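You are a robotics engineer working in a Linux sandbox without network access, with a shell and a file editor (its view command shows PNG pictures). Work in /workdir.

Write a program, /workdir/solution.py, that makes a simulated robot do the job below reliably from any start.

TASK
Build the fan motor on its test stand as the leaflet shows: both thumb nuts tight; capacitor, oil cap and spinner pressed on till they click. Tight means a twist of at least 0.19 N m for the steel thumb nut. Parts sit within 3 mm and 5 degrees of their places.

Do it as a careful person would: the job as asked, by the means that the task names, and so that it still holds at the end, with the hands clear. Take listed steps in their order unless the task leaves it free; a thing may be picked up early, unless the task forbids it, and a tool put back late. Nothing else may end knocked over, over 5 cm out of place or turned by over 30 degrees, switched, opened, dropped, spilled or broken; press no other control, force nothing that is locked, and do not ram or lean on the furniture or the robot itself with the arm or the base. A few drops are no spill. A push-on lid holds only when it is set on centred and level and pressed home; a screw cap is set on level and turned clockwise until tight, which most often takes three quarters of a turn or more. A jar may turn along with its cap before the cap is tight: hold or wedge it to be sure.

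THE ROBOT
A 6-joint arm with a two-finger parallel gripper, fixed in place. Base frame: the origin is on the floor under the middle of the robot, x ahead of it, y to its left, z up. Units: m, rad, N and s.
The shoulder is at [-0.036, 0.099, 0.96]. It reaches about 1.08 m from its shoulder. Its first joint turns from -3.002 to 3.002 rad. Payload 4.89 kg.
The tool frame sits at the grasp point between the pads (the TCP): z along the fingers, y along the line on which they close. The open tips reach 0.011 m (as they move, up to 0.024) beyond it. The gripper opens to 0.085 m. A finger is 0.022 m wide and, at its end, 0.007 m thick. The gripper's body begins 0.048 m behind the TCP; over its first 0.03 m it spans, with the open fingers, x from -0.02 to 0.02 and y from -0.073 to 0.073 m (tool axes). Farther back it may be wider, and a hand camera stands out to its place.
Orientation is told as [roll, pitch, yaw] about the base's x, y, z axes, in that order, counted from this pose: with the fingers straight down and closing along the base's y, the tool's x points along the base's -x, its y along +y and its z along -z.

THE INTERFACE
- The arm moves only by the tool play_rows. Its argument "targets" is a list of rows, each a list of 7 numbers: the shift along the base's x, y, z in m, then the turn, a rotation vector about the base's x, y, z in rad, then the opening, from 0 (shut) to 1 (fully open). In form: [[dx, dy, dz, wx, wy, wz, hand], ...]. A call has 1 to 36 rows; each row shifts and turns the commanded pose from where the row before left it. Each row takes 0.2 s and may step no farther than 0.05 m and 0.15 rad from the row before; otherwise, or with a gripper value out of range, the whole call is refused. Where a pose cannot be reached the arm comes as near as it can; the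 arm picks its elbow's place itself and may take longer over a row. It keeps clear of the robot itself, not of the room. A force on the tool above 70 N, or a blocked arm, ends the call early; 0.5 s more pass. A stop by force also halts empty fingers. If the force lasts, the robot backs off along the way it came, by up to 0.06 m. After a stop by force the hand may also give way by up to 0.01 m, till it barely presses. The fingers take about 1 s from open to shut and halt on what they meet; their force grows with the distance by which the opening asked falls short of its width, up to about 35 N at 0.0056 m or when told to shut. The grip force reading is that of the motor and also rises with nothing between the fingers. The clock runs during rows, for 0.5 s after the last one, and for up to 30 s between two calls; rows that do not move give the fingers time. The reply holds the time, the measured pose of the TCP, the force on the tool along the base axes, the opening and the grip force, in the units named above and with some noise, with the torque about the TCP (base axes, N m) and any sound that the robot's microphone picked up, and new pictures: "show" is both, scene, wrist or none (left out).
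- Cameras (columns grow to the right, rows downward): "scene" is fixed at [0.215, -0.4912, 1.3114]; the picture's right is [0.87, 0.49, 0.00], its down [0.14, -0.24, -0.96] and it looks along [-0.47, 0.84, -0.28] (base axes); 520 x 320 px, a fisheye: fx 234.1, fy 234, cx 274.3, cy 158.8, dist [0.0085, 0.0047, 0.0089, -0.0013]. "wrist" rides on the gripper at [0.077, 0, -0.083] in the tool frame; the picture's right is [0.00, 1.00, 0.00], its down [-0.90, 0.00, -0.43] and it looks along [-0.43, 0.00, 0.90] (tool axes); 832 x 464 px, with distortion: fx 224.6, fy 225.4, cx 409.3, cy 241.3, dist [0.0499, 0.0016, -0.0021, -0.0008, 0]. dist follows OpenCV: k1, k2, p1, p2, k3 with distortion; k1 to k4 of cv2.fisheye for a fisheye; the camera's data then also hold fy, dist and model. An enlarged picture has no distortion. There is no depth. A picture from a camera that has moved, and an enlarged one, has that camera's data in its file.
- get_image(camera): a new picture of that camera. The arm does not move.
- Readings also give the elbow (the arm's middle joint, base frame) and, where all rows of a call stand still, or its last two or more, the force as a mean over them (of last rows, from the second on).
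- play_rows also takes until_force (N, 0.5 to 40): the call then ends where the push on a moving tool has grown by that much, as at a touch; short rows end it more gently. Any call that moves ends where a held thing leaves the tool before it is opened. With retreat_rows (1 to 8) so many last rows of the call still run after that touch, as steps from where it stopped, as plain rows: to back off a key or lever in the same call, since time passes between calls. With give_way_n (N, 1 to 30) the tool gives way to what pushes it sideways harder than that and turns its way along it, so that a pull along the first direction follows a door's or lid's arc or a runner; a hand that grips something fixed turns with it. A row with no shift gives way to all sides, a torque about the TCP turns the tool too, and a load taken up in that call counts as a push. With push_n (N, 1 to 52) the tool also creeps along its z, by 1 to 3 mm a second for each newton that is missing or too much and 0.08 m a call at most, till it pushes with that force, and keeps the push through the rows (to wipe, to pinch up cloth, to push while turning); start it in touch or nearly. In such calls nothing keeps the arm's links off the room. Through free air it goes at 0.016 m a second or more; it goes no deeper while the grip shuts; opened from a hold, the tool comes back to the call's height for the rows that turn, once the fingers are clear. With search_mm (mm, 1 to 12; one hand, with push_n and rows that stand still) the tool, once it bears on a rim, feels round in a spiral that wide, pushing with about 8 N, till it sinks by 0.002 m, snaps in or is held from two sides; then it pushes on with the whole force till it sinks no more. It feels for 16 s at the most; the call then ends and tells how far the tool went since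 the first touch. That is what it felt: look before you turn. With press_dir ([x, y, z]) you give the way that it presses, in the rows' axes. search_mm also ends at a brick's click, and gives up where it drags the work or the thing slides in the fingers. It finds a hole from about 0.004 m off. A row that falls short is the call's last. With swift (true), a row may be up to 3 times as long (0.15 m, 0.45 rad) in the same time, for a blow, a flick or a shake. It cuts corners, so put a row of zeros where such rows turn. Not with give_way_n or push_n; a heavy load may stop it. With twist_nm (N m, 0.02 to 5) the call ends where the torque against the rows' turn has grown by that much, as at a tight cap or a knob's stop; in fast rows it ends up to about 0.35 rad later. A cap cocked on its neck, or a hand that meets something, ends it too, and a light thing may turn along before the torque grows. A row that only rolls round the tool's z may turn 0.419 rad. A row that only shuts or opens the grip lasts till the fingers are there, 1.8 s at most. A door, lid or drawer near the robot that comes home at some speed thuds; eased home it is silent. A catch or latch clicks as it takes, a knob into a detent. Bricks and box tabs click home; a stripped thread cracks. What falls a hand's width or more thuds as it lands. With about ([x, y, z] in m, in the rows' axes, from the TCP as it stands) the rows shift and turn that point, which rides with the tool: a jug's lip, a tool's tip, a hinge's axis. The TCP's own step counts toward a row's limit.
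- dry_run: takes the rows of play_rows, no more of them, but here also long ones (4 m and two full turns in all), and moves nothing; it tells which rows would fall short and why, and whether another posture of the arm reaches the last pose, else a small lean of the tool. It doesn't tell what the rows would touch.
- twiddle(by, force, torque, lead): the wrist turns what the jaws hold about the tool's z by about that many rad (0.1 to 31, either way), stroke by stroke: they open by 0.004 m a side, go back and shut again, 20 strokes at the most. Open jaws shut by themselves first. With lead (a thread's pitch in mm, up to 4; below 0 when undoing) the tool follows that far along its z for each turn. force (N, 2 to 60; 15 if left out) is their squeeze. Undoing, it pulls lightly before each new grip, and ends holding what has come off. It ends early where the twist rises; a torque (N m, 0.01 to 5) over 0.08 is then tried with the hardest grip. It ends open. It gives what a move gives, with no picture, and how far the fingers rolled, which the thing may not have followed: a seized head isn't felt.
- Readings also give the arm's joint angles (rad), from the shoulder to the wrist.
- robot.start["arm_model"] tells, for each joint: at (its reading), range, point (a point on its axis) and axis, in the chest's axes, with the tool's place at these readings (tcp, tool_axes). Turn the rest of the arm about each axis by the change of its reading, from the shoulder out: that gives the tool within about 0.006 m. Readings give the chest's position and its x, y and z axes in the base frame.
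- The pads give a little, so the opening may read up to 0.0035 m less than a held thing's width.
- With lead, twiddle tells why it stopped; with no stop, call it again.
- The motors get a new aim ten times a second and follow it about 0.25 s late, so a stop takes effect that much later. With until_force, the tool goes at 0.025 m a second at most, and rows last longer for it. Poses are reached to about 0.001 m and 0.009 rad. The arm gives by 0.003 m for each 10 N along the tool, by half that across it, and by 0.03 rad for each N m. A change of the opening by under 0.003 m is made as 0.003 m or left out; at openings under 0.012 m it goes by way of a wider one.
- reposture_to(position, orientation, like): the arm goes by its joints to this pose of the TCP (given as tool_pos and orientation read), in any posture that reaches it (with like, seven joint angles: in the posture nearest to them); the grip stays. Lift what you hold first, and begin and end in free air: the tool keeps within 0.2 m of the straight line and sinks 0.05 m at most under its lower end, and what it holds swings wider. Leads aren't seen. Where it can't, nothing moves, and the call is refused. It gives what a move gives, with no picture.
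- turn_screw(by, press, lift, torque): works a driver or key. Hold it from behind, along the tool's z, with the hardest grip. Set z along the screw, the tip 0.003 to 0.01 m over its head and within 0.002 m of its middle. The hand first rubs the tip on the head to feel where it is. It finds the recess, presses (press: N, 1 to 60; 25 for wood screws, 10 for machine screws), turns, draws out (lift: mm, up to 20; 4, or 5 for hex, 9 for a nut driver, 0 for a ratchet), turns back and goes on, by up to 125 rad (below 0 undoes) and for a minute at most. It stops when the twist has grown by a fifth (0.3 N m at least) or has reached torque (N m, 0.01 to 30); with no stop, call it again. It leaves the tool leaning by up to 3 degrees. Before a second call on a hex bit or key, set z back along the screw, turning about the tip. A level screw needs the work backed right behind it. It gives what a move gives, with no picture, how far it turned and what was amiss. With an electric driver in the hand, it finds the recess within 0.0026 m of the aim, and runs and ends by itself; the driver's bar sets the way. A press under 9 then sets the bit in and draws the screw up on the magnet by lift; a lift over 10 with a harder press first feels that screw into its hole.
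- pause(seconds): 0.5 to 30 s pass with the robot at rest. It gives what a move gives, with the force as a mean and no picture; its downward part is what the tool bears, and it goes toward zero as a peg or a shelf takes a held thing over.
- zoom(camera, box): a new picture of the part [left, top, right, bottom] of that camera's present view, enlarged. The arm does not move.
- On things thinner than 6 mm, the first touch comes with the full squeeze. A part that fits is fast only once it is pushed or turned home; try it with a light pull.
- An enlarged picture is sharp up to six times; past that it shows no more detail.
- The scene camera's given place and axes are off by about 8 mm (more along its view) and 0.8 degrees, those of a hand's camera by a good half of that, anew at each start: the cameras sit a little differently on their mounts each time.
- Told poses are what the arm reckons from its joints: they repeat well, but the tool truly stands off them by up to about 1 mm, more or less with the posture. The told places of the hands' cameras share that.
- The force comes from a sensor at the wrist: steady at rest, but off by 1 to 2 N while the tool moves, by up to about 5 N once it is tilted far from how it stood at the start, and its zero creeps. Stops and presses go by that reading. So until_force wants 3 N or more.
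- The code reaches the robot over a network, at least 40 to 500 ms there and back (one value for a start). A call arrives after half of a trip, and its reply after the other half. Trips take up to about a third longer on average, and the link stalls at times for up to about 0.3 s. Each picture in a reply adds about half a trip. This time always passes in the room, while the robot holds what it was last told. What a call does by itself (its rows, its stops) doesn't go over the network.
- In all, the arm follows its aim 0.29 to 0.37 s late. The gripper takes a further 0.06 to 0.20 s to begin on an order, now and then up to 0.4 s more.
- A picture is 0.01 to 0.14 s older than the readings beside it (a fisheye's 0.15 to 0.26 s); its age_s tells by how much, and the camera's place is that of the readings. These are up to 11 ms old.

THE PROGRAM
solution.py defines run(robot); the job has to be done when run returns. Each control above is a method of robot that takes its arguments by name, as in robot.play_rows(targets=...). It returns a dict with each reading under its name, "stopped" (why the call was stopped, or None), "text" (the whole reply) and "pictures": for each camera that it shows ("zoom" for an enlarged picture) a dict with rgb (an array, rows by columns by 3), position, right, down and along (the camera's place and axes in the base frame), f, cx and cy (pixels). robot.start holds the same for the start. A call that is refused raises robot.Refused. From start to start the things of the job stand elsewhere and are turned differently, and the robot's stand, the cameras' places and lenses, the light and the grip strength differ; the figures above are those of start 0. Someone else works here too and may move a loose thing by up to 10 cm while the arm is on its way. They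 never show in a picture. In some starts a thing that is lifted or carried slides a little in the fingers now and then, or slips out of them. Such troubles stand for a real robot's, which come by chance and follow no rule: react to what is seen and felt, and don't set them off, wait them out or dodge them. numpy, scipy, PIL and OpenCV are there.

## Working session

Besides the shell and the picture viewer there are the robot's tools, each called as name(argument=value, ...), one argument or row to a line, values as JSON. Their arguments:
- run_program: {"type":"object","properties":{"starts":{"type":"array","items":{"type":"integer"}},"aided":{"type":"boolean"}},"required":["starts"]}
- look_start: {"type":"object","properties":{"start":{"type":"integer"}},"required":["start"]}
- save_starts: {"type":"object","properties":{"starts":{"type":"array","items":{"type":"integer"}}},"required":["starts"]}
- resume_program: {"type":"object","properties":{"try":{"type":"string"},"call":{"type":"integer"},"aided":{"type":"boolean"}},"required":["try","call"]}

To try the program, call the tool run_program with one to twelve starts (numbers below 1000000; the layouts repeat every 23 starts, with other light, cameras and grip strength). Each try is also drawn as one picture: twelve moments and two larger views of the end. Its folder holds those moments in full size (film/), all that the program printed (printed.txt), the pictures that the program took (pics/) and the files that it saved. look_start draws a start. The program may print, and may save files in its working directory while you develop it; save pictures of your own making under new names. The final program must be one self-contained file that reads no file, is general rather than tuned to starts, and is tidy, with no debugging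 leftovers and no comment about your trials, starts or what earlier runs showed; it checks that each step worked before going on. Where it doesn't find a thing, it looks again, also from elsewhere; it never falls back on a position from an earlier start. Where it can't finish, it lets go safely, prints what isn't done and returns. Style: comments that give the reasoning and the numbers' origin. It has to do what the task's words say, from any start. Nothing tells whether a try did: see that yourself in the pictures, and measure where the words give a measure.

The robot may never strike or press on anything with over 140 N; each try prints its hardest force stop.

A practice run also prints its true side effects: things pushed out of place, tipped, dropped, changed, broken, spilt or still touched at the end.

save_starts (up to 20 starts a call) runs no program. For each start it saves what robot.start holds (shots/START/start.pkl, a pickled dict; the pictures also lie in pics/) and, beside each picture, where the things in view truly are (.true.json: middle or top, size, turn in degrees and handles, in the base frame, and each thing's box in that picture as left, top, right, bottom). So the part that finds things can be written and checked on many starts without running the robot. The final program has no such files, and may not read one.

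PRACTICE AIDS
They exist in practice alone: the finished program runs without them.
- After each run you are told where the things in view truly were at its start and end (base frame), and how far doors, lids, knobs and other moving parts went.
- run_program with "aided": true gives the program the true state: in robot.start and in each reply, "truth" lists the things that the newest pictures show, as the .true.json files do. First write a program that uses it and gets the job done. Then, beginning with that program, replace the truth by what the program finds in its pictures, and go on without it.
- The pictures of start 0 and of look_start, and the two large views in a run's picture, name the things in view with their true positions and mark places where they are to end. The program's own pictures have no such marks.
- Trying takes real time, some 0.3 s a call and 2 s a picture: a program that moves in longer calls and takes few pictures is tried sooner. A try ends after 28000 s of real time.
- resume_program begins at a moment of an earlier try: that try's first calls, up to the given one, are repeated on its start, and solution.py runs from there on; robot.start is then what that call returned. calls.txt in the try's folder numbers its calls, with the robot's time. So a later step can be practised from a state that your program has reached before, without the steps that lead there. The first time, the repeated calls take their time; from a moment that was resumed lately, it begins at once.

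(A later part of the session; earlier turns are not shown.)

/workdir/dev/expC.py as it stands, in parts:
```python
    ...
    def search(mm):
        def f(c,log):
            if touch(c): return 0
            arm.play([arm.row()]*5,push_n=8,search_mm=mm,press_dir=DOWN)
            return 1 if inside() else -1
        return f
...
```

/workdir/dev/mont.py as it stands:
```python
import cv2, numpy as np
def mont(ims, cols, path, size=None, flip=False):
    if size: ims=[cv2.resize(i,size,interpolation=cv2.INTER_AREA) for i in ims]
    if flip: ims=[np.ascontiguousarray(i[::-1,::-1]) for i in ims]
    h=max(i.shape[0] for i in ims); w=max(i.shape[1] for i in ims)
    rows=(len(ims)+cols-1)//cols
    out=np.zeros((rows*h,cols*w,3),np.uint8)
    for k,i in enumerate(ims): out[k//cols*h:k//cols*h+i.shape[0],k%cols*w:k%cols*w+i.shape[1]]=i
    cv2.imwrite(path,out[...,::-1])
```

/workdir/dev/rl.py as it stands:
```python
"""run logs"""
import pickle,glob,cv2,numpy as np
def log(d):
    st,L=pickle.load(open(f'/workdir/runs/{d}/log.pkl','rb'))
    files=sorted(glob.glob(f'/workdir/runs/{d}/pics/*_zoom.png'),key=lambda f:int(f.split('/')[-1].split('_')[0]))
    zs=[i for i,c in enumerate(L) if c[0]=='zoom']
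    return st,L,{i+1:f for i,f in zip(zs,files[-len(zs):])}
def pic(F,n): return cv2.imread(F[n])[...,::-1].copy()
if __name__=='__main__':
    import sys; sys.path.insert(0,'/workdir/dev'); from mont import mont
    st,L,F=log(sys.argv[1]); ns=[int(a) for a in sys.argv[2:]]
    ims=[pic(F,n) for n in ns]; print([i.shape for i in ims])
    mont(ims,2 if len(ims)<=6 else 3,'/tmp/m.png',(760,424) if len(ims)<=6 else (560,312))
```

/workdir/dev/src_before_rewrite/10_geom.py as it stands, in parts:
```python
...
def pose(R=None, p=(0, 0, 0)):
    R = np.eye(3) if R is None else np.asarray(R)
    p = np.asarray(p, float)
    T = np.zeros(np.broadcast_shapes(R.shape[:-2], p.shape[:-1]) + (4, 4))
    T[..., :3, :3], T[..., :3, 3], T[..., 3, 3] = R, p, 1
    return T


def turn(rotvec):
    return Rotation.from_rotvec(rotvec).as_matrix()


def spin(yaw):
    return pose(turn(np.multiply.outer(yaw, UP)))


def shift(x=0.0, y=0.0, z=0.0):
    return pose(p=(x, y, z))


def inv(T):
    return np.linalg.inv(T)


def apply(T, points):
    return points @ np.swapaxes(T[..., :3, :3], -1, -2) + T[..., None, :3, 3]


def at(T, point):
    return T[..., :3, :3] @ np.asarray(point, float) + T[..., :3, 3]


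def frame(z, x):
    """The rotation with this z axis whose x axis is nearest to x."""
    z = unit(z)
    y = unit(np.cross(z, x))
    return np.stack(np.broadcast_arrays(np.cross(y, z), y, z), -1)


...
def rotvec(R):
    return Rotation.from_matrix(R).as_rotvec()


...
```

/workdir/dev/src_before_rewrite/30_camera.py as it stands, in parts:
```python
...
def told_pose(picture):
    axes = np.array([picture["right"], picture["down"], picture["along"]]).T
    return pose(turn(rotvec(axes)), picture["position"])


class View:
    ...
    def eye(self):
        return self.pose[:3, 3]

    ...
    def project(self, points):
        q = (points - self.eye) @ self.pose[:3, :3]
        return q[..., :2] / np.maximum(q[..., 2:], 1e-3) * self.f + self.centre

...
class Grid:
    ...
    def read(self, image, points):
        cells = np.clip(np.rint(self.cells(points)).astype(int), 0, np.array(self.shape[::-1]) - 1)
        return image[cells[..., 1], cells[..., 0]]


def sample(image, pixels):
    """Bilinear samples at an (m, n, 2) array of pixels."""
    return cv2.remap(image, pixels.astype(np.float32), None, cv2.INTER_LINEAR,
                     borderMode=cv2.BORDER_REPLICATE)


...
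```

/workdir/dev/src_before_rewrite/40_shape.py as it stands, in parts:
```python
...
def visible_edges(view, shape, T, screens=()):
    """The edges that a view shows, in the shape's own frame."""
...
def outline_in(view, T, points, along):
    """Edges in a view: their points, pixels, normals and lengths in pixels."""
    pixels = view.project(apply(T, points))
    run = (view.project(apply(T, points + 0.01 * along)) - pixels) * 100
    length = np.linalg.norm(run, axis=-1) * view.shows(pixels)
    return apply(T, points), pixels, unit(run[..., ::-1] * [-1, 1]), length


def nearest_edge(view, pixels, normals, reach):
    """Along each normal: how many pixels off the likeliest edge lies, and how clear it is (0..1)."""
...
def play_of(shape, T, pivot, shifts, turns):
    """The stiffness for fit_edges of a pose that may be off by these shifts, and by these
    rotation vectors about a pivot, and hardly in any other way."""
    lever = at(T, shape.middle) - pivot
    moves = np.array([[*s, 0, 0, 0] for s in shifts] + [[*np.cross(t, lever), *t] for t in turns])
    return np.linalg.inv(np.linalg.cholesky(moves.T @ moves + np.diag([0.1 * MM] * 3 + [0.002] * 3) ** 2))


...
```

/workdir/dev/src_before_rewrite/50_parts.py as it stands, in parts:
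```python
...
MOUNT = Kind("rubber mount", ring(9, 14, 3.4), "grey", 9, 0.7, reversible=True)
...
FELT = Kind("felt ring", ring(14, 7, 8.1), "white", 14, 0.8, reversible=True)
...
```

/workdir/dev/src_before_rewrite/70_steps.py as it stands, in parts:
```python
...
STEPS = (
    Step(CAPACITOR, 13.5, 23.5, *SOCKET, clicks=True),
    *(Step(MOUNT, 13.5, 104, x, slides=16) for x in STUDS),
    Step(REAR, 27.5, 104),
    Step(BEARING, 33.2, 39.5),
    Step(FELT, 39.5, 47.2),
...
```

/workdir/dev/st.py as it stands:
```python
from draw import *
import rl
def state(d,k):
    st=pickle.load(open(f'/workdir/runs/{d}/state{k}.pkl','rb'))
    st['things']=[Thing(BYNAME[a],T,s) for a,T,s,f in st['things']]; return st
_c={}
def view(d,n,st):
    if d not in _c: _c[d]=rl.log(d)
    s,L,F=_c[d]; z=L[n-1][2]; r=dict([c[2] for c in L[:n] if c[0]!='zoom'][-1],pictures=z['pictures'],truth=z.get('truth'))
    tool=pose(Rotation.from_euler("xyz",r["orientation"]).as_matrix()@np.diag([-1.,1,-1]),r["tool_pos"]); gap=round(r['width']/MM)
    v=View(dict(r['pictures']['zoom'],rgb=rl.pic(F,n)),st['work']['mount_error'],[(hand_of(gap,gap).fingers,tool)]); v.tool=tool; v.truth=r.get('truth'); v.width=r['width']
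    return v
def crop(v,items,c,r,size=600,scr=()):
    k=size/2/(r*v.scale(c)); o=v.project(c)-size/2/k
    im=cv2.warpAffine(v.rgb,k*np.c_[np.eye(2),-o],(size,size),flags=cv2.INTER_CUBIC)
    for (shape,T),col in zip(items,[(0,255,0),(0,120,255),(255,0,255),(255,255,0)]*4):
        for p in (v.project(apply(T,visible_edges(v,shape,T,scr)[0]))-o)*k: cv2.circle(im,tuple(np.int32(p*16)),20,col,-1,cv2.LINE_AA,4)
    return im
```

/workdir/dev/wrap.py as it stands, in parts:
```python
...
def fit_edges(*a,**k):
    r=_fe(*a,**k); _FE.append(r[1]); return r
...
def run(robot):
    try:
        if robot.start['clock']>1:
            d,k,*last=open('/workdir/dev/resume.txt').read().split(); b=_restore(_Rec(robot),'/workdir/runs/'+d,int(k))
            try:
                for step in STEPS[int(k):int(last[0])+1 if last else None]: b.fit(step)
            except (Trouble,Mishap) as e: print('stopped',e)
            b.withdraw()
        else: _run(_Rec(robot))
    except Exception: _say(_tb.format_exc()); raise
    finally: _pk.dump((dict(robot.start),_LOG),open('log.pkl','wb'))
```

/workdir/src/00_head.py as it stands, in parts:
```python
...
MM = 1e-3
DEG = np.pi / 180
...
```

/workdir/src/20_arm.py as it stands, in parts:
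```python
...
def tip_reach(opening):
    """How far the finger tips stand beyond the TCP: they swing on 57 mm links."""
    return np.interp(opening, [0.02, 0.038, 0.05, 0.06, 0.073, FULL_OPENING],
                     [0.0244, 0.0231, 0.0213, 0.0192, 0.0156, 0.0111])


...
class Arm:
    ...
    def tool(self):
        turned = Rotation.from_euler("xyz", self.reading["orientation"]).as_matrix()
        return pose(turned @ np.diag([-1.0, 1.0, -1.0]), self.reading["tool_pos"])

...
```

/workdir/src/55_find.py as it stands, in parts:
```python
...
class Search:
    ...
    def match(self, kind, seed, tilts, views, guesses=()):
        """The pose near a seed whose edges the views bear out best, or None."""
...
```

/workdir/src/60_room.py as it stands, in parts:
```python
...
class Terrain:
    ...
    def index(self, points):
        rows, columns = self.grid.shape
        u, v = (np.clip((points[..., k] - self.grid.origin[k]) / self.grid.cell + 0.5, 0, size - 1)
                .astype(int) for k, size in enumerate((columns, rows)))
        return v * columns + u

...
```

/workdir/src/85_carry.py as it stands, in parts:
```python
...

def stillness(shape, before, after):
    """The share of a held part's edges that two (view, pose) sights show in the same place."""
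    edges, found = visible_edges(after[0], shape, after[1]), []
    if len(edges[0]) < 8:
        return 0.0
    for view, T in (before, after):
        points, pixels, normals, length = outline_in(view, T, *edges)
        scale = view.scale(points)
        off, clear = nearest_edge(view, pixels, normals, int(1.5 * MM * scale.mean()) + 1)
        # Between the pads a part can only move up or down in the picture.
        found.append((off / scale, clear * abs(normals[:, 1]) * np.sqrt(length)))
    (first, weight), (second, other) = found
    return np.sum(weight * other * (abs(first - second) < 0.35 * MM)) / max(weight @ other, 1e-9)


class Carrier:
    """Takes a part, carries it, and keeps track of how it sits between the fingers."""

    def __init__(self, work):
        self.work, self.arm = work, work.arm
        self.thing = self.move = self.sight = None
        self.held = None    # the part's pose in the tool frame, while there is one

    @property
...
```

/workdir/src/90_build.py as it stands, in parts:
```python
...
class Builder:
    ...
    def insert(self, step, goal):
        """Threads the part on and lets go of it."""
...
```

```bash
cd /workdir && cat dev/ed.py build.sh && sed -n 1,30p dev/draw.py
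python3 - <<'EOF'
import sys; sys.path.insert(0,'/workdir/dev')
from ed import *
f='/workdir/src/85_carry.py'
s=open(f).read()
a=s.index('def stillness'); b=s.index('class Carrier')
s=s[:a]+'''def drift(shape, before, after, across):
    """How far a held part has moved across the pads between two (view, pose) sights, and the
    share of its edges that bear out that it has moved in no other way."""
    def found(view, T):
        points, pixels, normals, length = outline_in(view, T, *edges)
        scale = view.scale(points)
        off, clear = nearest_edge(view, pixels, normals, int(1 * MM * scale.mean()) + 1)
        return off / scale, clear * np.sqrt(length), abs(normals[:, 1])

    edges, moves = visible_edges(before[0], shape, before[1]), np.arange(-3.5, 3.6, 0.25) * MM
    if len(edges[0]) < 8:
        return 0.0, 0.0
    first, weight, level = found(*before)
    second, other, _ = map(np.array, zip(*(found(after[0], pose(p=move * across) @ after[1]) for move in moves)))
    same = weight * other * np.exp(-((second - first) / (0.4 * MM)) ** 2)
    best = same.sum(1).argmax()
    # Any other move between the pads takes the edges up or down in the picture.
    return moves[best], same[best] @ level / max(weight * (other[best] + 0.3) / 1.3 @ level, 1e-9)


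'''+s[b:]
open(f,'w').write(s)
EOF
./build.sh && cat > dev/t41.py <<'EOF'
from st import *
import re,sys
def pairs(d):
    out=[];k=None
    for l in open(f'/workdir/runs/{d}/trace.txt'):
        if l.startswith('STEP'): k=int(l.split()[1])
        m=re.match(r'  #\d+ confirm .* True s[\d.]+ \[(.*?)\] tilt([\d.]+) yaw([-\d.]+)',l)
        if m: conf=(np.array(m.group(1).split(),float)*MM,float(m.group(2)),float(m.group(3)))
        m=re.match(r'  #(\d+) see_hold',l)
        if m and 'still-' in l: first=int(m.group(1)); done=False
        elif m and not done: out.append((k,first,int(m.group(1)),conf,l)); done=True
    return out
def sights(d):
    for k,a,b,conf,l in pairs(d):
        st=state(d,k); kind=STEPS[k].kind; va,vb=view(d,a,st),view(d,b,st); S=st['things'][0].pose
        if conf[1]<1.5: Ta=pose(None,conf[0])@spin(conf[2]*DEG)
        elif STEPS[k].on_shaft: continue
        else: Ta=va.tool@inv(vb.tool)@S@STEPS[k].place@shift(z=STEPS[k].rise+.012)
        if not kind.folds: y=va.tool[:3,1]; Ta[:3,:3]=frame(Ta[:3,2],np.cross(y,Ta[:3,2]))
        if kind in (FELT,MOUNT): Ta=Ta@np.diag([1,(va.width+.5*MM)/2/kind.shape.tubes[0,2],1,1])
        x,y,z=va.tool[:3,:3].T
        Ta,s=fit_edges(kind.shape,Ta,[va],2.5*MM,play_of(kind.shape,Ta,at(va.tool,[0,0,.019]),np.array([.5*x,1.2*y,.4*z])*MM,[.7*DEG*y,.7*DEG*x]))
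        yield kind,b,va,Ta,s,vb,vb.tool@inv(va.tool)@Ta,l
if __name__=='__main__':
  for d in ('023_start0','023_start4','023_start15','023_start1'):
    for kind,b,va,Ta,s,vb,Tb,l in sights(d):
        y=vb.tool[:3,1]
        mv,sh=drift(kind.shape,(va,Ta),(vb,Tb),y)
        # the same with pretended slides: shift the *model* of the first picture's match by moving the view
        fake=[]
        for dz in (.6,1,2,4):
            fake.append(drift(kind.shape,(va,Ta),(vb,pose(p=dz*MM*vb.pose[:3,1])@Tb),y)[1])
        print(d[4:],b,kind.name,'s%.2f'%s,'drift %.2f share %.2f'%(mv/MM,sh),'fake',np.round(fake,2),re.search(r'still(\S+)',l).group(1))
EOF
cd dev && export OMP_NUM_THREADS=1 OPENBLAS_NUM_THREADS=1 && time python3 t41.py
```

```text
def sub(f,a,b):
    f='/workdir/'+f; s=open(f).read(); assert s.count(a)==1,(f,a,s.count(a)); open(f,'w').write(s.replace(a,b))
def cut(f,a,b,new):
    """replace from marker a up to (not including) marker b"""
    f='/workdir/'+f; s=open(f).read(); assert s.count(a)==1,(f,a,s.count(a)); i=s.index(a); j=len(s) if b is None else s.index(b,i+1); open(f,'w').write(s[:i]+new+s[j:])
#!/bin/bash
# usage: build.sh [extra dev files]
cd /workdir; cat src/*.py "$@" > solution.py
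from lib import *
def overlay(view, items, crop=None, size=None, dots=True):
    im=view.rgb.copy(); off=np.zeros(2); k=1
    if crop is not None:
        c=view.project(crop[0]); h=crop[1]*view.scale(crop[0]); k=size/(2*h); off=c-h
        im=cv2.warpAffine(im,np.array([[k,0,-off[0]*k],[0,k,-off[1]*k]]),(size,size),flags=cv2.INTER_CUBIC)
    for it in items:
        S,T=it[:2]; col=it[2] if len(it)>2 else (0,255,0)
        _,px,_,ln=outline_in(view,T,*visible_edges(view,S,T))
        for u in (px[ln>0]-off)*k: cv2.circle(im,tuple(np.round(u*16).astype(int)),14,col,-1,cv2.LINE_AA,4)
    return np.ascontiguousarray(im[::-1,::-1])
def label(im,t,y=16):
    cv2.putText(im,t,(3,y),0,.5,(0,0,0),3); cv2.putText(im,t,(3,y),0,.5,(255,255,255),1); return im
def fit_dims(make,dims,free,obs,reaches=(3,2,1.5,1,.7,.5,.5,.5)):
    """obs: list of [T, views]; joint fit of poses and dims"""
    dims=dict(dims)
    for rc in reaches:
        S=make(**dims); Ss=[make(**dict(dims,**{f:dims[f]+1e-3})) for f in free]
        n=len(free); H=np.eye(n)*1e-2; g=np.zeros(n)
        for o in obs:
            o[0]=T=fit_edges(S,o[0],o[1],rc*MM,rounds=3)[0] if rc<=1 else o[0]
            Js=[];rs=[];ws=[]
            c=at(T,S.middle)
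            for v in o[1]:
                P,px,nr,ln=outline_in(v,T,*S.edges(at(inv(T),v.eye))); ok=ln>.3
                if ok.sum()<8: continue
                sc=v.scale(c); wd=max(rc*MM*sc,2); off,cl=nearest_edge(v,px[ok],nr[ok],int(np.ceil(wd)))
                cols=[]
                for S2 in Ss:
                    p2=outline_in(v,T,*S2.edges(at(inv(T),v.eye)))[1]
start0 76 capacitor s0.00 drift 0.00 share 0.00 fake [0. 0. 0. 0.] 0.57
start0 98 capacitor s0.75 drift -0.50 share 0.58 fake [0.68 0.85 0.74 0.59] 0.39
start0 140 rubber mount s0.86 drift -1.50 share 0.38 fake [0.49 0.54 0.65 0.4 ] 0.37
start0 181 rubber mount s0.60 drift -0.50 share 0.94 fake [0.46 0.13 0.44 0.35] 0.80
start0 231 red bracket s0.81 drift 0.00 share 1.04 fake [0.28 0.25 0.23 0.2 ] 0.95
start0 270 bearing s0.78 drift 0.00 share 1.12 fake [0.41 0.38 0.41 0.37] 0.96
start0 306 felt ring s0.78 drift 0.00 share 1.16 fake [0.31 0.38 0.51 0.54] 0.99
start0 357 stator s0.57 drift 0.00 share 0.40 fake [0.5  0.5  0.43 0.44] 0.30
start0 391 rotor s0.48 drift 0.25 share 0.25 fake [0.81 0.76 0.22 0.23] 0.11
start0 440 spacer s0.88 drift 0.25 share 0.73 fake [0.34 0.36 0.59 0.32] 0.53
start0 493 silver bracket s0.61 drift 1.25 share 0.25 fake [0.24 0.3  0.31 0.25] 0.10
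start0 528 thumb nut s0.82 drift 0.25 share 1.02 fake [0.5  0.4  0.36 0.32] 0.92
start0 684 thumb nut s0.87 drift -0.25 share 0.94 fake [0.58 0.34 0.35 0.29] 1.00
start0 850 bearing s0.84 drift -2.25 share 1.11 fake [0.33 0.26 0.54 0.19] 0.21
start0 885 felt ring s0.80 drift 0.00 share 0.27 fake [0.32 0.38 0.38 0.62] 0.10
start0 926 oil cap s0.80 drift -0.50 share 0.32 fake [1.13 0.68 0.3  0.36] 0.04
start0 959 fan blade s0.66 drift 0.00 share 0.59 fake [0.76 0.35 0.49 0.39] 0.50
start0 995 spinner s0.63 drift 0.00 share 0.49 fake [1.04 0.44 0.4  0.41] 0.20
start4 76 capacitor s0.58 drift -1.75 share 0.49 fake [0.49 0.49 0.55 0.52] 0.36
start4 108 rubber mount s0.80 drift 0.25 share 1.12 fake [0.41 0.36 0.36 0.55] 0.97
start4 145 rubber mount s0.67 drift 0.75 share 0.64 fake [0.83 0.33 0.51 0.39] 0.50
start4 181 red bracket s0.75 drift 2.50 share 0.26 fake [0.35 0.45 0.3  0.35] 0.18
start4 218 bearing s0.85 drift -1.25 share 0.30 fake [0.41 0.31 0.63 0.33] 0.23
start4 288 felt ring s0.76 drift -1.00 share 0.45 fake [0.4  0.45 0.37 0.39] 0.10
start4 365 felt ring s0.50 drift -2.00 share 0.90 fake [0.38 0.39 0.41 0.64] 0.24
start4 396 stator s0.59 drift 0.00 share 0.41 fake [0.44 0.49 0.49 0.43] 0.27
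start4 436 rotor s0.51 drift -0.50 share 0.32 fake [0.91 0.68 0.2  0.28] 0.16
start4 482 spacer s0.67 drift 0.25 share 0.91 fake [0.18 0.47 0.58 0.3 ] 0.93
start4 517 silver bracket s0.63 drift 1.75 share 0.32 fake [0.46 0.28 0.38 0.49] 0.16
start4 555 thumb nut s0.82 drift -1.50 share 0.36 fake [0.42 0.39 0.41 0.3 ] 0.04
start4 709 thumb nut s0.85 drift -0.75 share 0.39 fake [0.41 0.43 0.49 0.47] 0.20
start4 863 bearing s0.83 drift 2.00 share 1.14 fake [0.21 0.33 0.53 0.28] 0.35
start4 900 felt ring s0.71 drift -0.25 share 0.43 fake [0.4  0.38 0.45 0.58] 0.30
start4 980 oil cap s0.85 drift 1.00 share 0.31 fake [0.41 0.36 0.43 0.38] 0.17
start4 1014 fan blade s0.63 drift 0.00 share 0.81 fake [0.5  0.33 0.42 0.32] 0.78
start4 1050 spinner s0.73 drift 0.00 share 1.13 fake [0.37 0.4  0.45 0.55] 0.98
start15 77 capacitor s0.84 drift 0.00 share 0.62 fake [0.62 0.48 0.5  0.45] 0.50
start15 132 capacitor s0.81 drift 0.25 share 0.81 fake [0.36 0.41 0.42 0.42] 0.83
start15 164 rubber mount s0.79 drift 0.00 share 0.52 fake [0.98 0.41 0.41 0.33] 0.33
start15 201 rubber mount s0.87 drift -2.50 share 0.46 fake [1.11 0.43 0.38 0.43] 0.22
start15 276 red bracket s0.83 drift -2.75 share 0.30 fake [0.25 0.24 0.52 0.28] 0.38
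start15 310 bearing s0.84 drift 0.00 share 1.09 fake [0.42 0.27 0.43 0.31] 0.88
start15 362 felt ring s0.74 drift -1.25 share 0.68 fake [0.87 0.35 0.38 0.42] 0.36
start15 400 stator s0.50 drift -2.00 share 0.53 fake [0.34 0.38 0.54 0.56] 0.39
start15 437 rotor s0.53 drift 0.00 share 0.91 fake [0.27 0.18 0.23 0.21] 0.89
start15 469 spacer s0.87 drift 0.00 share 1.15 fake [0.34 0.4  0.63 0.55] 0.99
start15 544 thumb nut s0.87 drift 0.00 share 1.11 fake [0.55 0.37 0.51 0.46] 0.99
start15 698 thumb nut s0.82 drift 1.25 share 0.37 fake [0.42 0.36 0.33 0.39] 0.10
start15 852 bearing s0.75 drift -0.50 share 0.26 fake [1.11 0.69 0.28 0.52] 0.15
start15 898 felt ring s0.77 drift 0.25 share 0.82 fake [0.81 0.32 0.38 0.6 ] 0.86
start15 941 oil cap s0.83 drift 1.00 share 0.38 fake [0.41 0.35 0.31 0.33] 0.29
start15 973 fan blade s0.63 drift 1.25 share 0.39 fake [0.4  0.41 0.28 0.25] 0.26
start15 1008 spinner s0.75 drift 0.50 share 0.49 fake [1.05 0.62 0.46 0.42] 0.26
start1 83 capacitor s0.76 drift -1.50 share 0.67 fake [0.56 0.62 0.58 0.51] 0.39
start1 116 rubber mount s0.72 drift -1.00 share 1.09 fake [0.3 0.3 0.3 0.3] 0.56
start1 150 rubber mount s0.71 drift -1.75 share 0.51 fake [1.06 0.49 0.31 0.41] 0.17
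real	0m29.906s
user	0m28.531s
sys	0m1.028s
```

```bash
cd /workdir/dev && cat > t42.py <<'EOF'
from t41 import *
for d in ('023_start0','023_start15'):
    s,L,F=rl.log(d); print(L[75][2].keys() if L[75][0]=='zoom' else '')
    for k,a,b,conf,l in pairs(d):
        st=state(d,k); va,vb=view(d,a,st),view(d,b,st); cam=st['work']['camera']
        print(b,STEPS[k].kind.name,*[np.round((inv(v.tool)@v.told-cam)[:3,3]/MM,2) for v in (va,vb)],*[np.round(rotvec((inv(v.tool)@v.told@inv(cam))[:3,:3])*1e3,1) for v in (va,vb)], 'w %.1f %.1f'%(va.width/MM,vb.width/MM),L[a-2][2]['force'])
EOF
export OMP_NUM_THREADS=1; python3 t42.py
```

```text
dict_keys(['stopped', 'text', '3.66 times; it has an f, cx and cy of its own', 'truth', 'pictures'])
76 capacitor [-0.77 -0.18  0.06] [ 0.41 -1.02 -0.16] [-1.6  0.5  1.2] [ 3.4 -2.5  1.4] w 40.0 40.0 [-1.1, 0.7, 0.7]
98 capacitor [-0.58  0.    0.09] [-0.67 -0.97 -0.86] [-1.2  0.2  0.6] [-0.7 -2.6 -0.8] w 25.6 25.6 [-2.3, 0.8, 1.5]
140 rubber mount [-0.71 -1.16 -0.39] [ 0.54 -0.14  0.23] [-2.4 -3.9 -0.6] [2.4 0.9 2.5] w 16.1 16.1 [1.1, 0.0, 1.4]
181 rubber mount [-1.07 -0.09  0.19] [-1.21 -0.69  0.49] [-2.   0.2  2. ] [-2.7 -1.9  2.1] w 16.1 16.1 [-1.0, 0.2, 2.0]
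231 red bracket [-0.68 -0.04  0.19] [-0.41  0.09 -0.21] [-2.4 -0.3  1.6] [ 0.1 -0.2  0.5] w 24.0 24.0 [1.2, -1.2, 0.4]
270 bearing [-0.61  0.26  0.07] [-0.46  0.08 -0.2 ] [-0.9 -0.5  1.1] [-1.4 -0.6  0.3] w 15.1 15.1 [0.1, -0.9, 0.5]
306 felt ring [-0.59 -0.35 -0.29] [-0.73 -0.16  0.12] [-2.5 -0.5  0.1] [-2.1 -1.4  0.8] w 25.2 25.2 [0.3, -0.7, 0.1]
357 stator [-1.44 -1.18 -0.2 ] [-0.74  0.01 -0.47] [-1.6 -3.8  1.1] [-0.8  1.   1.4] w 58.0 58.0 [-1.4, -1.1, 1.2]
391 rotor [-0.17 -0.12 -0.03] [-0.79  0.03  0.09] [-0.5  0.9  0.7] [-0.9 -1.1  0.1] w 6.0 6.0 [0.4, -0.5, 0.4]
440 spacer [-0.86 -0.47  0.05] [-0.79 -0.07  0.1 ] [-1.6 -0.8 -0.3] [-1.8  1.2  1.7] w 13.7 13.7 [0.1, -0.5, -0.1]
493 silver bracket [-1.14 -1.27  0.12] [-0.84 -0.14 -0.09] [-2.  -4.2  1.4] [-1.   0.6  0.6] w 36.0 36.0 [-0.2, -0.5, 0.3]
528 thumb nut [-0.43 -0.33 -0.12] [-0.77  0.    0.13] [-1.6 -0.   0.4] [-0.2  0.1  0.1] w 24.8 24.8 [0.3, -0.1, 0.8]
684 thumb nut [-0.16  0.17 -0.12] [-0.65  0.01 -0.12] [-0.8 -0.2  0.7] [-1.   1.5  0.9] w 24.8 24.8 [-0.2, -0.1, 0.4]
850 bearing [-0.49  0.06 -0.1 ] [ 0.34 -1.78 -0.24] [-1.5 -0.1  0.8] [ 1.9 -4.8  0.1] w 15.1 15.1 [-0.2, 0.3, 0.4]
885 felt ring [-1.   -0.54 -0.03] [-0.03 -0.17 -0.35] [-3.1 -1.5  1.3] [ 0.3 -1.1  0.4] w 25.6 25.6 [-1.2, 1.1, 0.6]
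926 oil cap [-0.09  0.03 -0.17] [-0.54 -0.1  -0.27] [0.7 1.5 0.2] [-2.2 -0.3  0.9] w 33.6 33.6 [-0.8, 0.9, 0.6]
959 fan blade [-0.2  -0.11  0.  ] [-0.61 -0.38  0.05] [1.6 1.2 0.5] [-0.8  1.   0.5] w 30.0 30.0 [0.0, -0.1, 0.3]
995 spinner [-0.02 -0.04 -0.15] [-0.54 -0.03  0.02] [0.7 0.6 0.4] [-0.8 -0.6  2.2] w 21.6 21.6 [-0.6, 0.2, 0.5]

77 capacitor [ 0.04  0.25 -0.61] [1.67 0.8  0.43] [-0.2  1.2 -0.5] [-2.9  2.3 -1. ] w 25.5 25.5 [4.3, 1.3, -0.2]
132 capacitor [ 0.11 -0.25  0.  ] [ 0.57  0.07 -0.01] [-1.   1.6  0.4] [1.1 1.3 1.1] w 26.0 26.0 [0.5, 0.3, 1.0]
164 rubber mount [ 0.21  0.09 -0.18] [-0.23  0.4  -0.35] [-0.3  0.1  0.8] [0.4 0.3 0. ] w 16.5 16.5 [-2.7, -1.6, 1.6]
201 rubber mount [1.13 2.02 0.1 ] [ 0.65 -0.06  0.18] [-2.6  1.  -1.8] [-0.7 -0.1  0.9] w 16.5 16.5 [1.1, 2.4, -1.6]
276 red bracket [ 0.01  2.62 -0.04] [ 1.31  0.19 -0.17] [-2.  -0.7  0. ] [0.4 1.4 0.4] w 36.1 36.1 [0.3, 0.1, 0.6]
310 bearing [ 0.88  0.13 -0.1 ] [ 0.96  0.02 -0.15] [-0.9  2.6 -0.6] [-1.5  2.5 -0.2] w 15.7 15.7 [-0.9, -0.2, 0.7]
362 felt ring [1.08 1.06 0.  ] [0.6  0.08 0.  ] [-2.8  1.7  0.1] [-0.6  2.   0.8] w 25.5 25.5 [0.1, -0.4, 0.1]
400 stator [ 0.65  2.01 -0.65] [ 0.54  0.09 -0.29] [-2.1  0.3  0.2] [-0.4  2.1 -0.3] w 58.0 58.0 [-2.8, -0.6, 3.0]
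437 rotor [ 0.68  0.35 -0.25] [ 0.79  0.31 -0.3 ] [-0.1  2.   0.3] [ 0.2  2.3 -0.4] w 5.9 5.9 [-0.6, 0.2, 0.1]
469 spacer [ 0.67  0.18 -0.34] [ 0.7  -0.14 -0.53] [0.6 2.3 1.5] [-0.6  2.5 -0.3] w 13.7 13.7 [0.1, 0.1, 0.0]
504 silver bracket [ 0.63  2.2  -0.56] [ 0.76 -0.08 -0.33] [-2.   0.7  1.1] [-1.9  1.4 -0.3] w 36.1 36.1 [-2.4, -1.9, 0.5]
544 thumb nut [ 0.82  0.08 -0.19] [ 0.95  0.27 -0.15] [-1.   1.9  0.6] [-0.7  1.5  1.3] w 24.9 24.9 [-0.8, -1.0, -0.1]
698 thumb nut [-0.02  0.02 -0.25] [ 0.68  0.04 -0.05] [1.1 0.9 0.6] [-1.6  1.9 -0.3] w 24.1 24.1 [-0.9, -0.6, 0.0]
852 bearing [1.23 0.75 0.06] [ 0.7   0.35 -0.41] [-1.4  0.8  0.8] [-0.8  1.4 -0.1] w 15.7 15.7 [-0.3, 0.1, -0.3]
898 felt ring [ 1.33  0.15 -0.4 ] [ 0.8   0.37 -0.13] [-2.2  1.  -0.1] [-1.1  0.9 -1. ] w 25.5 25.5 [-0.7, 0.1, -0.3]
941 oil cap [ 0.7  -0.31 -0.2 ] [ 1.2   0.33 -0.15] [-0.2  0.7  0.5] [-1.1  1.4  0.2] w 33.3 33.3 [-0.9, -0.1, -0.3]
973 fan blade [ 0.12  0.02 -0.47] [ 1.51  0.7  -0.22] [ 0.   2.4 -0.8] [-2.   0.8 -0.2] w 28.8 28.8 [-0.1, 0.1, 0.4]
1008 spinner [ 0.92 -0.08 -0.27] [ 0.47 -0.12 -0.37] [-0.1  2.4  0.1] [0.6 1.3 0.7] w 21.6 21.6 [-0.7, 0.0, -0.2]
```

```bash
cd /workdir/dev && cat > t43.py <<'EOF'
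from st import *
d='023_start15'; s,L,F=rl.log(d); st=state(d,3); cam=st['work']['camera']
print(L[270][2]['text']); print(L[269][2]['text'])
for a,b in ((264,279),(392,398)):
  for n in range(a,b):
    name,kw,r=L[n-1]
    if name=='zoom':
        T=told_pose(r['pictures']['zoom'])@inv(cam); print(n,'zoom     ',np.round(T[:3,3]/MM,1),np.round(Rotation.from_matrix(T[:3,:3]@np.diag([-1,1,-1.])).as_euler('xyz'),4),r['pictures']['zoom'].get('age_s'))
    else: print(n,'%2d op%4.1f'%(len(kw['targets']),kw['targets'][-1][6]*85.2),np.round(np.array(r['tool_pos'])*1e3,1),r['orientation'],'t',r['clock'],'cmd',np.round(np.sum(kw['targets'],0)[:3]/MM,1),r['force'],kw.get('until_force'))
EOF
export OMP_NUM_THREADS=1; python3 t43.py
```

```text
2.07 times; it has an f, cx and cy of its own
clock: 571.8
tool_pos: [0.412, 0.6662, 0.7966]
orientation: [-0.005, 0.099, -2.852]
force: [0.3, 0.1, 0.6]
mean force: [0.22, 0.21, 0.45]
wrist_torque: [-0.02, 0.03, 0.02]
width: 0.0361
finger_force: 30.3
joint angles: [0.923, 0.799, 0.0, 1.391, 2.272, 1.625, -2.51]
elbow: [0.238, 0.2468, 1.2559]
joints allow a turn about the tool's z of: [5.411, -0.524]
chest position: [0.0, -0.0001, 0.96]
chest axes: [[1.0, 0.0, 0.0], [0.0, 1.0, 0.0], [0.0, 0.0, 1.0]]
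264 zoom      [357.6 789.6 888.2] [0.0038 0.0019 1.091 ] 0.043
265  2 op43.0 [358.5 790.5 887.9] [0.002, 0.0, 1.098] t 559.8 cmd [0. 0. 0.] [-0.4, -0.1, -0.2] None
266 24 op43.0 [414.  666.5 887.9] [-0.005, 0.099, -2.86] t 565.7 cmd [  54.1 -124.4    0. ] [0.0, 0.7, -0.4] None
267  4 op43.0 [412.9 665.9 823.5] [0.002, 0.11, -2.852] t 567.4 cmd [ -1.4  -0.4 -63.9] [0.8, 0.2, 0.1] None
268 zoom      [413.5 663.5 824. ] [ 0.0043  0.1086 -2.8512] 0.038
269  8 op43.0 [412.  666.3 796.5] [-0.005, 0.099, -2.852] t 570.1 cmd [ -0.4   0.1 -27.5] [0.2, 0.2, 0.0] 6
270  2 op 0.0 [412.  666.2 796.6] [-0.005, 0.099, -2.852] t 571.8 cmd [0. 0. 0.] [0.3, 0.1, 0.6] None
271 zoom      [412.7 663.5 796.7] [-0.003   0.0983 -2.852 ] 0.054
272  8 op 0.0 [411.9 665.8 826.9] [-0.005, 0.099, -2.852] t 574.6 cmd [ 0.  0. 30.] [0.3, 0.2, -1.4] 15
273  5 op 0.0 [412.  666.3 918. ] [-0.005, 0.099, -2.852] t 576.6 cmd [ 0.   0.  91.6] [0.2, 0.1, -1.3] None
274 24 op 0.0 [538.4 614.9 918.1] [0.0, 0.108, 0.724] t 582.2 cmd [125.8 -51.    0.5] [-1.4, -0.2, -0.8] None
275  2 op 0.0 [538.2 615.6 903.1] [-0.008, 0.098, 0.719] t 583.5 cmd [ -0.6   0.4 -14.6] [-1.0, 0.1, -0.6] None
276 zoom      [537.1 614.8 903.3] [-0.0084  0.0994  0.7186] 0.052
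277 zoom      [537.1 614.9 903.5] [-0.0084  0.0994  0.7186] 0.035
278  4 op 0.0 [536.7 618.2 899.8] [-0.008, 0.098, 0.719] t 586.2 cmd [-1.1  2.5 -3.6] [-1.2, -0.3, -0.6] 4
392 zoom      [465.3 838.8 829.3] [ 0.0065 -0.5591  2.4906] 0.047
393  8 op65.0 [465.7 840.8 801. ] [0.003, -0.559, 2.482] t 809.7 cmd [  0.2   0.2 -28. ] [-2.5, -2.1, 0.8] 6
394  2 op 0.0 [466.4 841.  801.8] [0.002, -0.558, 2.483] t 812.1 cmd [0. 0. 0.] [-2.8, -0.6, 3.0] None
395 zoom      [465.8 838.7 802. ] [ 0.0042 -0.5577  2.4827] 0.04
396  8 op 0.0 [465.8 841.2 831. ] [0.002, -0.555, 2.484] t 815.1 cmd [ 0.  0. 30.] [-2.3, -1.9, -5.3] 15
397  5 op 0.0 [460.  828.5 915.9] [0.002, -0.555, 2.484] t 817.1 cmd [ -6.2 -12.8  85.3] [-2.4, -2.0, -5.1] None
```

```bash
cd /workdir/dev && cat > t44.py <<'EOF'
from st import *
np.set_printoptions(precision=2,suppress=True,linewidth=200)
def tool(r): return pose(Rotation.from_euler("xyz",r["orientation"]).as_matrix()@np.diag([-1.,1,-1]),r["tool_pos"])
def data(d):
    s,L,F=rl.log(d); out=[(tool(s),told_pose(s['pictures']['wrist']),s['joint angles'],0)]
    for n,(name,kw,r) in enumerate(L):
        if name=='zoom': out.append((tool(last),told_pose(r['pictures']['zoom']),last['joint angles'],n+1))
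        else: last=r
    return s,[np.array(v) for v in zip(*out)]
if __name__=='__main__':
  for d in ('023_start0','023_start4','023_start15','023_start1'):
    s,(T,C,Q,N)=data(d)
    # rotation: C = exp(a) T Cr exp(b)
    Cr=(inv(T[0])@C[0])[:3,:3]
    r=rotvec(C[:,:3,:3]@np.swapaxes(T[:,:3,:3]@Cr,1,2)); A=np.concatenate([np.tile(np.eye(3),(len(T),1,1)),T[:,:3,:3]],2).reshape(-1,6)
    x=np.linalg.lstsq(A,r.ravel(),rcond=None)[0]; print(d,'rot base',x[:3]*1e3,'tool',x[3:]*1e3,'res',(r-(A@x).reshape(-1,3)).std(0)*1e3,'raw',r.std(0)*1e3)
    p=C[:,:3,3]-T[:,:3,3]; x=np.linalg.lstsq(A,p.ravel(),rcond=None)[0]; res=(p-(A@x).reshape(-1,3))*1e3
    print('   pos base',x[:3]*1e3,'tool',x[3:]*1e3,'res',res.std(0),'max',abs(res).max(0),'first',res[0])
    x=np.linalg.lstsq(A[:,3:],p.ravel(),rcond=None)[0]; res=(p-(A[:,3:]@x).reshape(-1,3))*1e3; print('   tool only',x*1e3,'res',res.std(0),res.mean(0))
EOF
export OMP_NUM_THREADS=1; python3 t44.py; cat ../start0/pics/000_wrist.json
```

```text
023_start0 rot base [-0.45  2.88  1.24] tool [ 0.16 -2.53  2.05] res [0.69 0.72 0.65] raw [1.33 1.25 0.68]
   pos base [-0.32  0.83  0.51] tool [ 76.88  -0.04 -82.95] res [0.19 0.18 0.2 ] max [0.52 0.57 0.66] first [-0.    0.1  -0.06]
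   tool only [ 76.59   0.65 -83.41] res [0.37 0.34 0.21] [-0.09  0.29  0.04]
023_start4 rot base [ 0.19  0.59 -1.09] tool [ 0.01 -0.17 -0.81] res [0.66 0.7  0.75] raw [0.66 0.71 0.76]
   pos base [0.39 1.03 0.51] tool [ 76.85  -0.06 -83.04] res [0.17 0.18 0.18] max [0.54 0.44 0.45] first [-0.04 -0.02 -0.25]
   tool only [ 76.06   0.38 -83.47] res [0.48 0.33 0.24] [0.15 0.4  0.04]
023_start15 rot base [-1.54  0.95 -0.19] tool [-1.37 -0.14 -0.03] res [0.74 0.63 0.65] raw [0.89 0.86 0.7 ]
   pos base [ 0.14 -1.14  0.55] tool [ 76.9   -0.03 -83.  ] res [0.19 0.19 0.19] max [0.53 0.8  0.67] first [ 0.16  0.03 -0.15]
   tool only [ 77.42  -0.8  -83.59] res [0.43 0.38 0.25] [ 0.03 -0.37 -0.  ]
023_start1 rot base [-0.08  0.98 -1.03] tool [-0.06 -0.94 -1.01] res [0.57 0.54 0.66] raw [0.69 0.63 0.68]
   pos base [-0.93 -0.77  0.56] tool [ 76.91  -0.02 -83.03] res [0.2  0.18 0.21] max [0.44 0.53 0.67] first [-0.07 -0.01  0.01]
   tool only [ 77.81   0.03 -83.67] res [0.39 0.44 0.33] [-0.35 -0.24  0.02]
{"position": [0.2444, 0.4413, 1.2026], "right": [-0.002, 1.0, 0.0001], "down": [0.9037, 0.0017, 0.4281], "along": [0.4281, 0.0011, -0.9037], "f": 224.6, "cx": 409.3, "cy": 241.3, "fy": 225.4, "dist": [0.0499, 0.0016, -0.0021, -0.0008, 0], "model": "radial", "age_s": 0.051}
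```

```bash
cd /workdir/dev && cat > t45.py <<'EOF'
from t44 import *
from t41 import pairs
import re
def align(T,C,rot=True):
    cam=inv(T[0])@C[0]
    def split(err,R):
        A=np.concatenate([np.broadcast_to(np.eye(3),R.shape),R],2).reshape(-1,6); x=np.linalg.lstsq(A,err.ravel(),rcond=None)[0]
        return x[:3],x[3:],(err.ravel()-A@x).std()
    a,b,r1=split(rotvec((C@inv(T@cam))[:,:3,:3]),T[:,:3,:3])
    R=turn(a*rot)@T[:,:3,:3]
    e,c,r2=split(C[:,:3,3]-T[:,:3,3],R)
    return a,e,pose(turn(b)@cam[:3,:3],c),r2
if __name__=='__main__':
  for d in ('023_start0','023_start4','023_start15','023_start1'):
    s,(T,C,Q,N)=data(d)
    for sel,rot in ((N>=0,False),(N>=0,True),(N<=50,True)):
        a,e,cam,r=align(T[sel],C[sel],rot); print(d,sel.sum(),'a',a*1e3,'e',e*1e3,'c',cam[:3,3]*1e3,'pitch %.2f'%np.degrees(np.arctan2(-cam[0,2],cam[2,2])),cam[:3,0]*1e3,'res %.3f'%(r*1e3))
    a,e,cam,r=align(T,C); st=state(d,0)
    n=int(re.search(r'#(\d+) measure_f',open(f'/workdir/runs/{d}/trace.txt').read()).group(1)); v=view(d,n,st)
    for tl in (v.tool,v.told@inv(cam)):
        tips=tl@shift(z=tip_reach(v.width)); front = np.mgrid[11:12, -25:25:501j, -30:-7:47j][:, 0].T * MM
        steps = abs(np.gradient(sample(v.tone, v.project(apply(tips, front))).mean((0, 2))))
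        print('   finger offset %.2f'%((np.convolve(steps, steps)[440:561].argmax() - 60) * 0.05))
EOF
export OMP_NUM_THREADS=1; python3 t45.py
```

```text
023_start0 191 a [-0.45  2.88  1.24] e [-0.32  0.83  0.51] c [ 76.88  -0.04 -82.95] pitch 25.49 [  -0.05 1000.     -0.02] res 0.188
023_start0 191 a [-0.45  2.88  1.24] e [-0.55  0.81  0.47] c [ 76.9    0.04 -82.82] pitch 25.49 [  -0.05 1000.     -0.02] res 0.199
023_start0 26 a [-0.12  2.53  1.18] e [-0.54  0.81  0.44] c [ 76.85   0.05 -82.9 ] pitch 25.47 [  -0.03 1000.     -0.16] res 0.211
   finger offset 0.65
   finger offset 0.40
023_start4 197 a [ 0.19  0.59 -1.09] e [0.39 1.03 0.51] c [ 76.85  -0.06 -83.04] pitch 25.50 [   0.25 1000.     -0.1 ] res 0.178
023_start4 197 a [ 0.19  0.59 -1.09] e [0.34 1.04 0.5 ] c [ 76.85  -0.14 -83.03] pitch 25.50 [   0.25 1000.     -0.1 ] res 0.178
023_start4 26 a [ 0.26  0.42 -1.1 ] e [0.27 1.04 0.45] c [ 76.75  -0.22 -83.09] pitch 25.47 [   0.25 1000.     -0.03] res 0.172
   finger offset 1.15
   finger offset 0.15
023_start15 190 a [-1.54  0.95 -0.19] e [ 0.14 -1.14  0.55] c [ 76.9   -0.03 -83.  ] pitch 25.50 [  -0.33 1000.     -0.04] res 0.190
023_start15 190 a [-1.54  0.95 -0.19] e [ 0.08 -1.26  0.53] c [ 76.92  -0.05 -82.91] pitch 25.50 [  -0.33 1000.     -0.04] res 0.192
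023_start15 26 a [-2.04  0.82  0.02] e [ 0.11 -1.34  0.52] c [ 76.88  -0.01 -82.88] pitch 25.53 [  -0.54 1000.     -0.37] res 0.192
   finger offset -0.55
   finger offset 0.10
023_start1 66 a [-0.08  0.98 -1.03] e [-0.93 -0.77  0.56] c [ 76.91  -0.02 -83.03] pitch 25.48 [   0.52 1000.      0.04] res 0.196
023_start1 66 a [-0.08  0.98 -1.03] e [-0.98 -0.77  0.56] c [ 76.93  -0.1  -82.98] pitch 25.48 [   0.52 1000.      0.04] res 0.196
023_start1 26 a [-0.17  0.71 -0.77] e [-0.99 -0.73  0.84] c [ 76.94  -0.12 -82.69] pitch 25.47 [   0.16 1000.     -0.08] res 0.236
   finger offset -1.00
   finger offset 0.10
```

```bash
cd /workdir && sed -n 75,179p src/30_camera.py; sed -n 1,60p dev/lib.py; cat dev/t10.py
```

```text
    def window(self, points):
        """The part of the grid round some points, and its slices in the whole."""
        low, high = (np.clip(v, 0, self.shape[::-1]).astype(int) for v in (
            self.cells(points).min(0) - 1, self.cells(points).max(0) + 2))
        part = Grid(self.points(low, 0), self.points(high - 0.5, 0), self.cell)
        return part, (slice(low[1], high[1]), slice(low[0], high[0]))

    def read(self, image, points):
        cells = np.clip(np.rint(self.cells(points)).astype(int), 0, np.array(self.shape[::-1]) - 1)
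        return image[cells[..., 1], cells[..., 0]]


def sample(image, pixels):
    """Bilinear samples at an (m, n, 2) array of pixels."""
    return cv2.remap(image, pixels.astype(np.float32), None, cv2.INTER_LINEAR,
                     borderMode=cv2.BORDER_REPLICATE)


def peak_offset(before, peak, after):
    return 0.5 * (before - after) / np.minimum(before - 2 * peak + after, -1e-9)


def match_bench(views, z, radius, most):
    """Pairs of pixels that show the same mark on the bench top, found in views laid flat:
    within a radius of each other, and at most so many for each two views."""
    half, cell = 13, 0.6 * MM
    reach = int(radius / cell)
    flats = []
    for view in views:
        middle = view.on_level(view.size / 2, z)
        grid = Grid(np.round(middle / cell) * cell - 450 * cell, middle + 450 * cell, cell)
        grey = view.from_above(view.tone.mean(2), grid, z)
        valid = cv2.erode(np.uint8(grey > 3.6), np.ones((2 * half + 15,) * 2), borderValue=0)
        grey = cv2.GaussianBlur(grey, (0, 0), 0.8) - cv2.GaussianBlur(grey, (0, 0), 4)
        # Clipping keeps the bold edges of the parts from outweighing the wood's faint marks.
        grey = np.clip(grey, -0.04, 0.04)
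        corners = cv2.goodFeaturesToTrack(grey, 260, 0.001, 16, mask=valid, blockSize=9)
        flats.append((grid, np.pad(grey, half + reach), valid,
                      np.zeros((0, 2), int) if corners is None else corners[:, 0].astype(int)))
    pairs = []
    for i, (grid, grey, _, corners) in enumerate(flats):
        for j, (other_grid, other, valid, _) in enumerate(flats[:i]):
            points = grid.points(corners, z)
            shared = other_grid.read(valid, points) > 0
            found = []
            for (x, y), point in list(zip(corners[shared] + reach, points[shared]))[:most]:
                u, v = np.rint(other_grid.cells(point)).astype(int)
                size = 2 * half + 1
                fit = cv2.matchTemplate(other[v:v + size + 2 * reach, u:u + size + 2 * reach],
                                        grey[y:y + size, x:x + size], cv2.TM_CCOEFF_NORMED)
                _, best, _, (a, b) = cv2.minMaxLoc(fit)
                if best > 0.72 and 0 < min(a, b) and max(a, b) < 2 * reach:
                    fine = [peak_offset(*fit[b, a - 1:a + 2]), peak_offset(*fit[b - 1:b + 2, a])]
                    found.append((point, other_grid.points(np.add([u + a, v + b], fine) - reach, z)))
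            if len(found) >= 4:
                here, there = np.array(found).transpose(1, 0, 2)
                pairs.append((i, j, views[i].project(here), views[j].project(there)))
    return pairs


def calibrate(views, z):
    """Finds how the camera really sits on the hand, and the bench's height.

    Marks on the bench top must fall together from all views. Each view may also be off
    a little by itself, since the arm's own reckoning varies with its posture.
    """
    x = np.zeros(7 + 6 * len(views))
    x[6] = z
    slack = np.r_[[8 * MM] * 3, [0.015] * 3, 0.05, ([0.15 * MM] * 3 + [0.0004] * 3) * len(views)]

    def small_move(v):
        return pose(turn(v[3:6]), v[:3])

    def landing(k, pixels):
        view = views[k]
        points, ray = view.on_level(pixels, x[6]), view.ray(pixels)
        slope = ray[:, :2] / ray[:, 2:]
        axes = view.pose[:3, :3].T
        moves = np.concatenate([np.broadcast_to(axes, (len(ray), 3, 3)),
                                np.cross(axes, (points - view.eye)[:, None])], 1)
        J = np.zeros((len(ray), 2, len(x)))
        J[..., :6] = np.swapaxes(moves[..., :2] - moves[..., 2:] * slope[:, None], 1, 2)
        J[..., 6], J[..., 7 + 6 * k:13 + 6 * k] = slope, J[..., :6]
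        return points[:, :2], J

    for radius, most, tolerances in ((24, 16, (8, 5, 3, 2, 1.5, 1)), (3, 40, (0.7, 0.4, 0.25, 0.2))):
        pairs = match_bench(views, x[6], radius * MM, most)
        if len(pairs) < 10:
            raise Trouble("the bench top shows too few marks to calibrate the camera")
        for tolerance in tolerances:
            H, g = np.diag(slack ** -2.0), -(x - z * (np.arange(len(x)) == 6)) / slack ** 2
            for i, j, here, there in pairs:
                (a, Ja), (b, Jb) = landing(i, here), landing(j, there)
                miss = np.linalg.norm(a - b, axis=1) / (tolerance * MM)
                w = np.repeat(1 / (1 + miss ** 2) ** 2, 2) / (1.5 * tolerance * MM) ** 2
                J = (Ja - Jb).reshape(-1, len(x))
                H += (J.T * w) @ J
                g += (J.T * w) @ (b - a).ravel()
            x += np.linalg.solve(H, g)
            for k, view in enumerate(views):
                view.pose = view.told @ small_move(x) @ small_move(x[7 + 6 * k:])
    return small_move(x), x[6]


import glob, pickle, time, sys, os
sys.path.insert(0,'/workdir/dev')
from mont import mont
for _f in sorted(glob.glob('/workdir/src/*.py')): exec(compile(open(_f).read(), _f, 'exec'))
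np.set_printoptions(precision=4, suppress=True, linewidth=170)
def load(n):
    d=pickle.load(open(glob.glob(f'/workdir/runs/01[01]_start{n}/log.pkl')[0],'rb'))
    for l in d['log']:
        l['pic']['rgb']=cv2.imdecode(np.frombuffer(l['pic']['rgb'],np.uint8),1)
    cal=f'/workdir/dev/cal/{n}.pkl'
    c=pickle.load(open(cal,'rb')) if os.path.exists(cal) else None
    for l in d['log'][1:]: l['view']=View(l['pic'],c[0] if c else np.eye(4))
    d['survey']=[l['view'] for l in d['log'] if l['tag'] in('survey','cal')]
    if c:
        for v,p in zip(d['survey'],c[2]): v.pose=p
        d['z']=c[1]; d['mount']=c[0]
    th={}
    for l in [d['start']]+d['log']:
        for t in l['truth'] or []: th[t['name'],tuple(t['centre'])]=t
    d['things']=list(th.values())
    return d
TRUE={'motor test stand':STAND,'run capacitor':CAPACITOR,'rubber mount':MOUNT,'red rear':REAR,'sleeve bearing':BEARING,'felt ring':FELT,'wound stator':STATOR,'cage rotor':ROTOR,'yellow spacer':SPACER,'silver front':FRONT,'thumb nut':NUT,'oil cap':CAP,'fan blade':FAN,'spinner':SPINNER}
def kind_of(name):
    for k,v in TRUE.items():
        if k in name: return v
def seeing(views,c,r=0.01): return [v for v in views if v.shows(v.project(np.array(c)),r*v.scale(np.array(c)))]
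DEBUG=False
BYNAME={k.name:k for k in TRUE.values()}
def known_of(n):
    cast,f=pickle.load(open(f'/workdir/dev/cal/found{n}.pkl','rb')); k=[Thing(BYNAME[a],T,s) for a,T,s in f if s>.8*BYNAME[a].clear or a=='rotor']
    for nm,T,s,t in pickle.load(open(f'/workdir/dev/cal/fit{n}.pkl','rb')):
        th=Thing(BYNAME[nm],T)
        if all(np.linalg.norm(th.centre-o.centre)>.008 for o in k): k.append(th)
    return cast,k
BYNAME.update({b.name:b for b in BOARDS})
from draw import *
import lib
lib.DEBUG='-v' in sys.argv
bp=pickle.load(open('dev/boards.pkl','rb'))
for n in [int(a) for a in sys.argv[1:] if a!='-v']:
    d=load(n); vs=d['survey']; fits=pickle.load(open(f'dev/cal/fit{n}.pkl','rb')); t0=time.time(); rep=[]
    S=Search(vs,d['z'],cast_by_bench([v.rgb for v in vs])); S.complete([(STAND,1)]); c2=cast_by_stand(vs,S.known[0].pose)
    S=Search(vs,d['z'],c2,S.known); S.complete([(b,1) for b in BOARDS]); t1=time.time(); S.complete(KIT); known=S.known
    for K,cnt in KIT:
        if sum(t.kind is K for t in known)<cnt: rep.append('MISSING '+K.name)
    for K,T,t in [(kind_of(t['name']),T,t) for nm,T,s,t in fits]+[(BOARDS[k],bp[n,k],None) for k in (0,1)]:
        c=[th for th in known if th.kind is K]
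        if not c: rep.append('no '+K.name); continue
        th=min(c,key=lambda th:np.linalg.norm(th.centre-at(T,K.core))); e=np.linalg.norm(th.centre-at(T,K.core))/MM; a=angle(T[:3,2-2*K.fixed],th.pose[:3,2-2*K.fixed])/DEG
        if K.reversible: a=min(a,180-a)
        if K is SPINNER: a=abs(angle(th.pose[:3,2],UP)/DEG-t['tilt']); e=max(0,e-4)
        if e>2 or a>4: rep.append('%s e%.1f a%.0f s%.2f'%(K.name,e,a,th.support))
    print(n,'t',round(t1-t0),round(time.time()-t1),' '.join('%s%d'%(t.kind.name.split()[-1][:3],100*t.support) for t in known if t.support<t.kind.clear+.03),rep,flush=True)
    pickle.dump((c2,[(t.kind.name,t.pose,t.support) for t in known]),open(f'dev/cal/found{n}.pkl','wb'))
```

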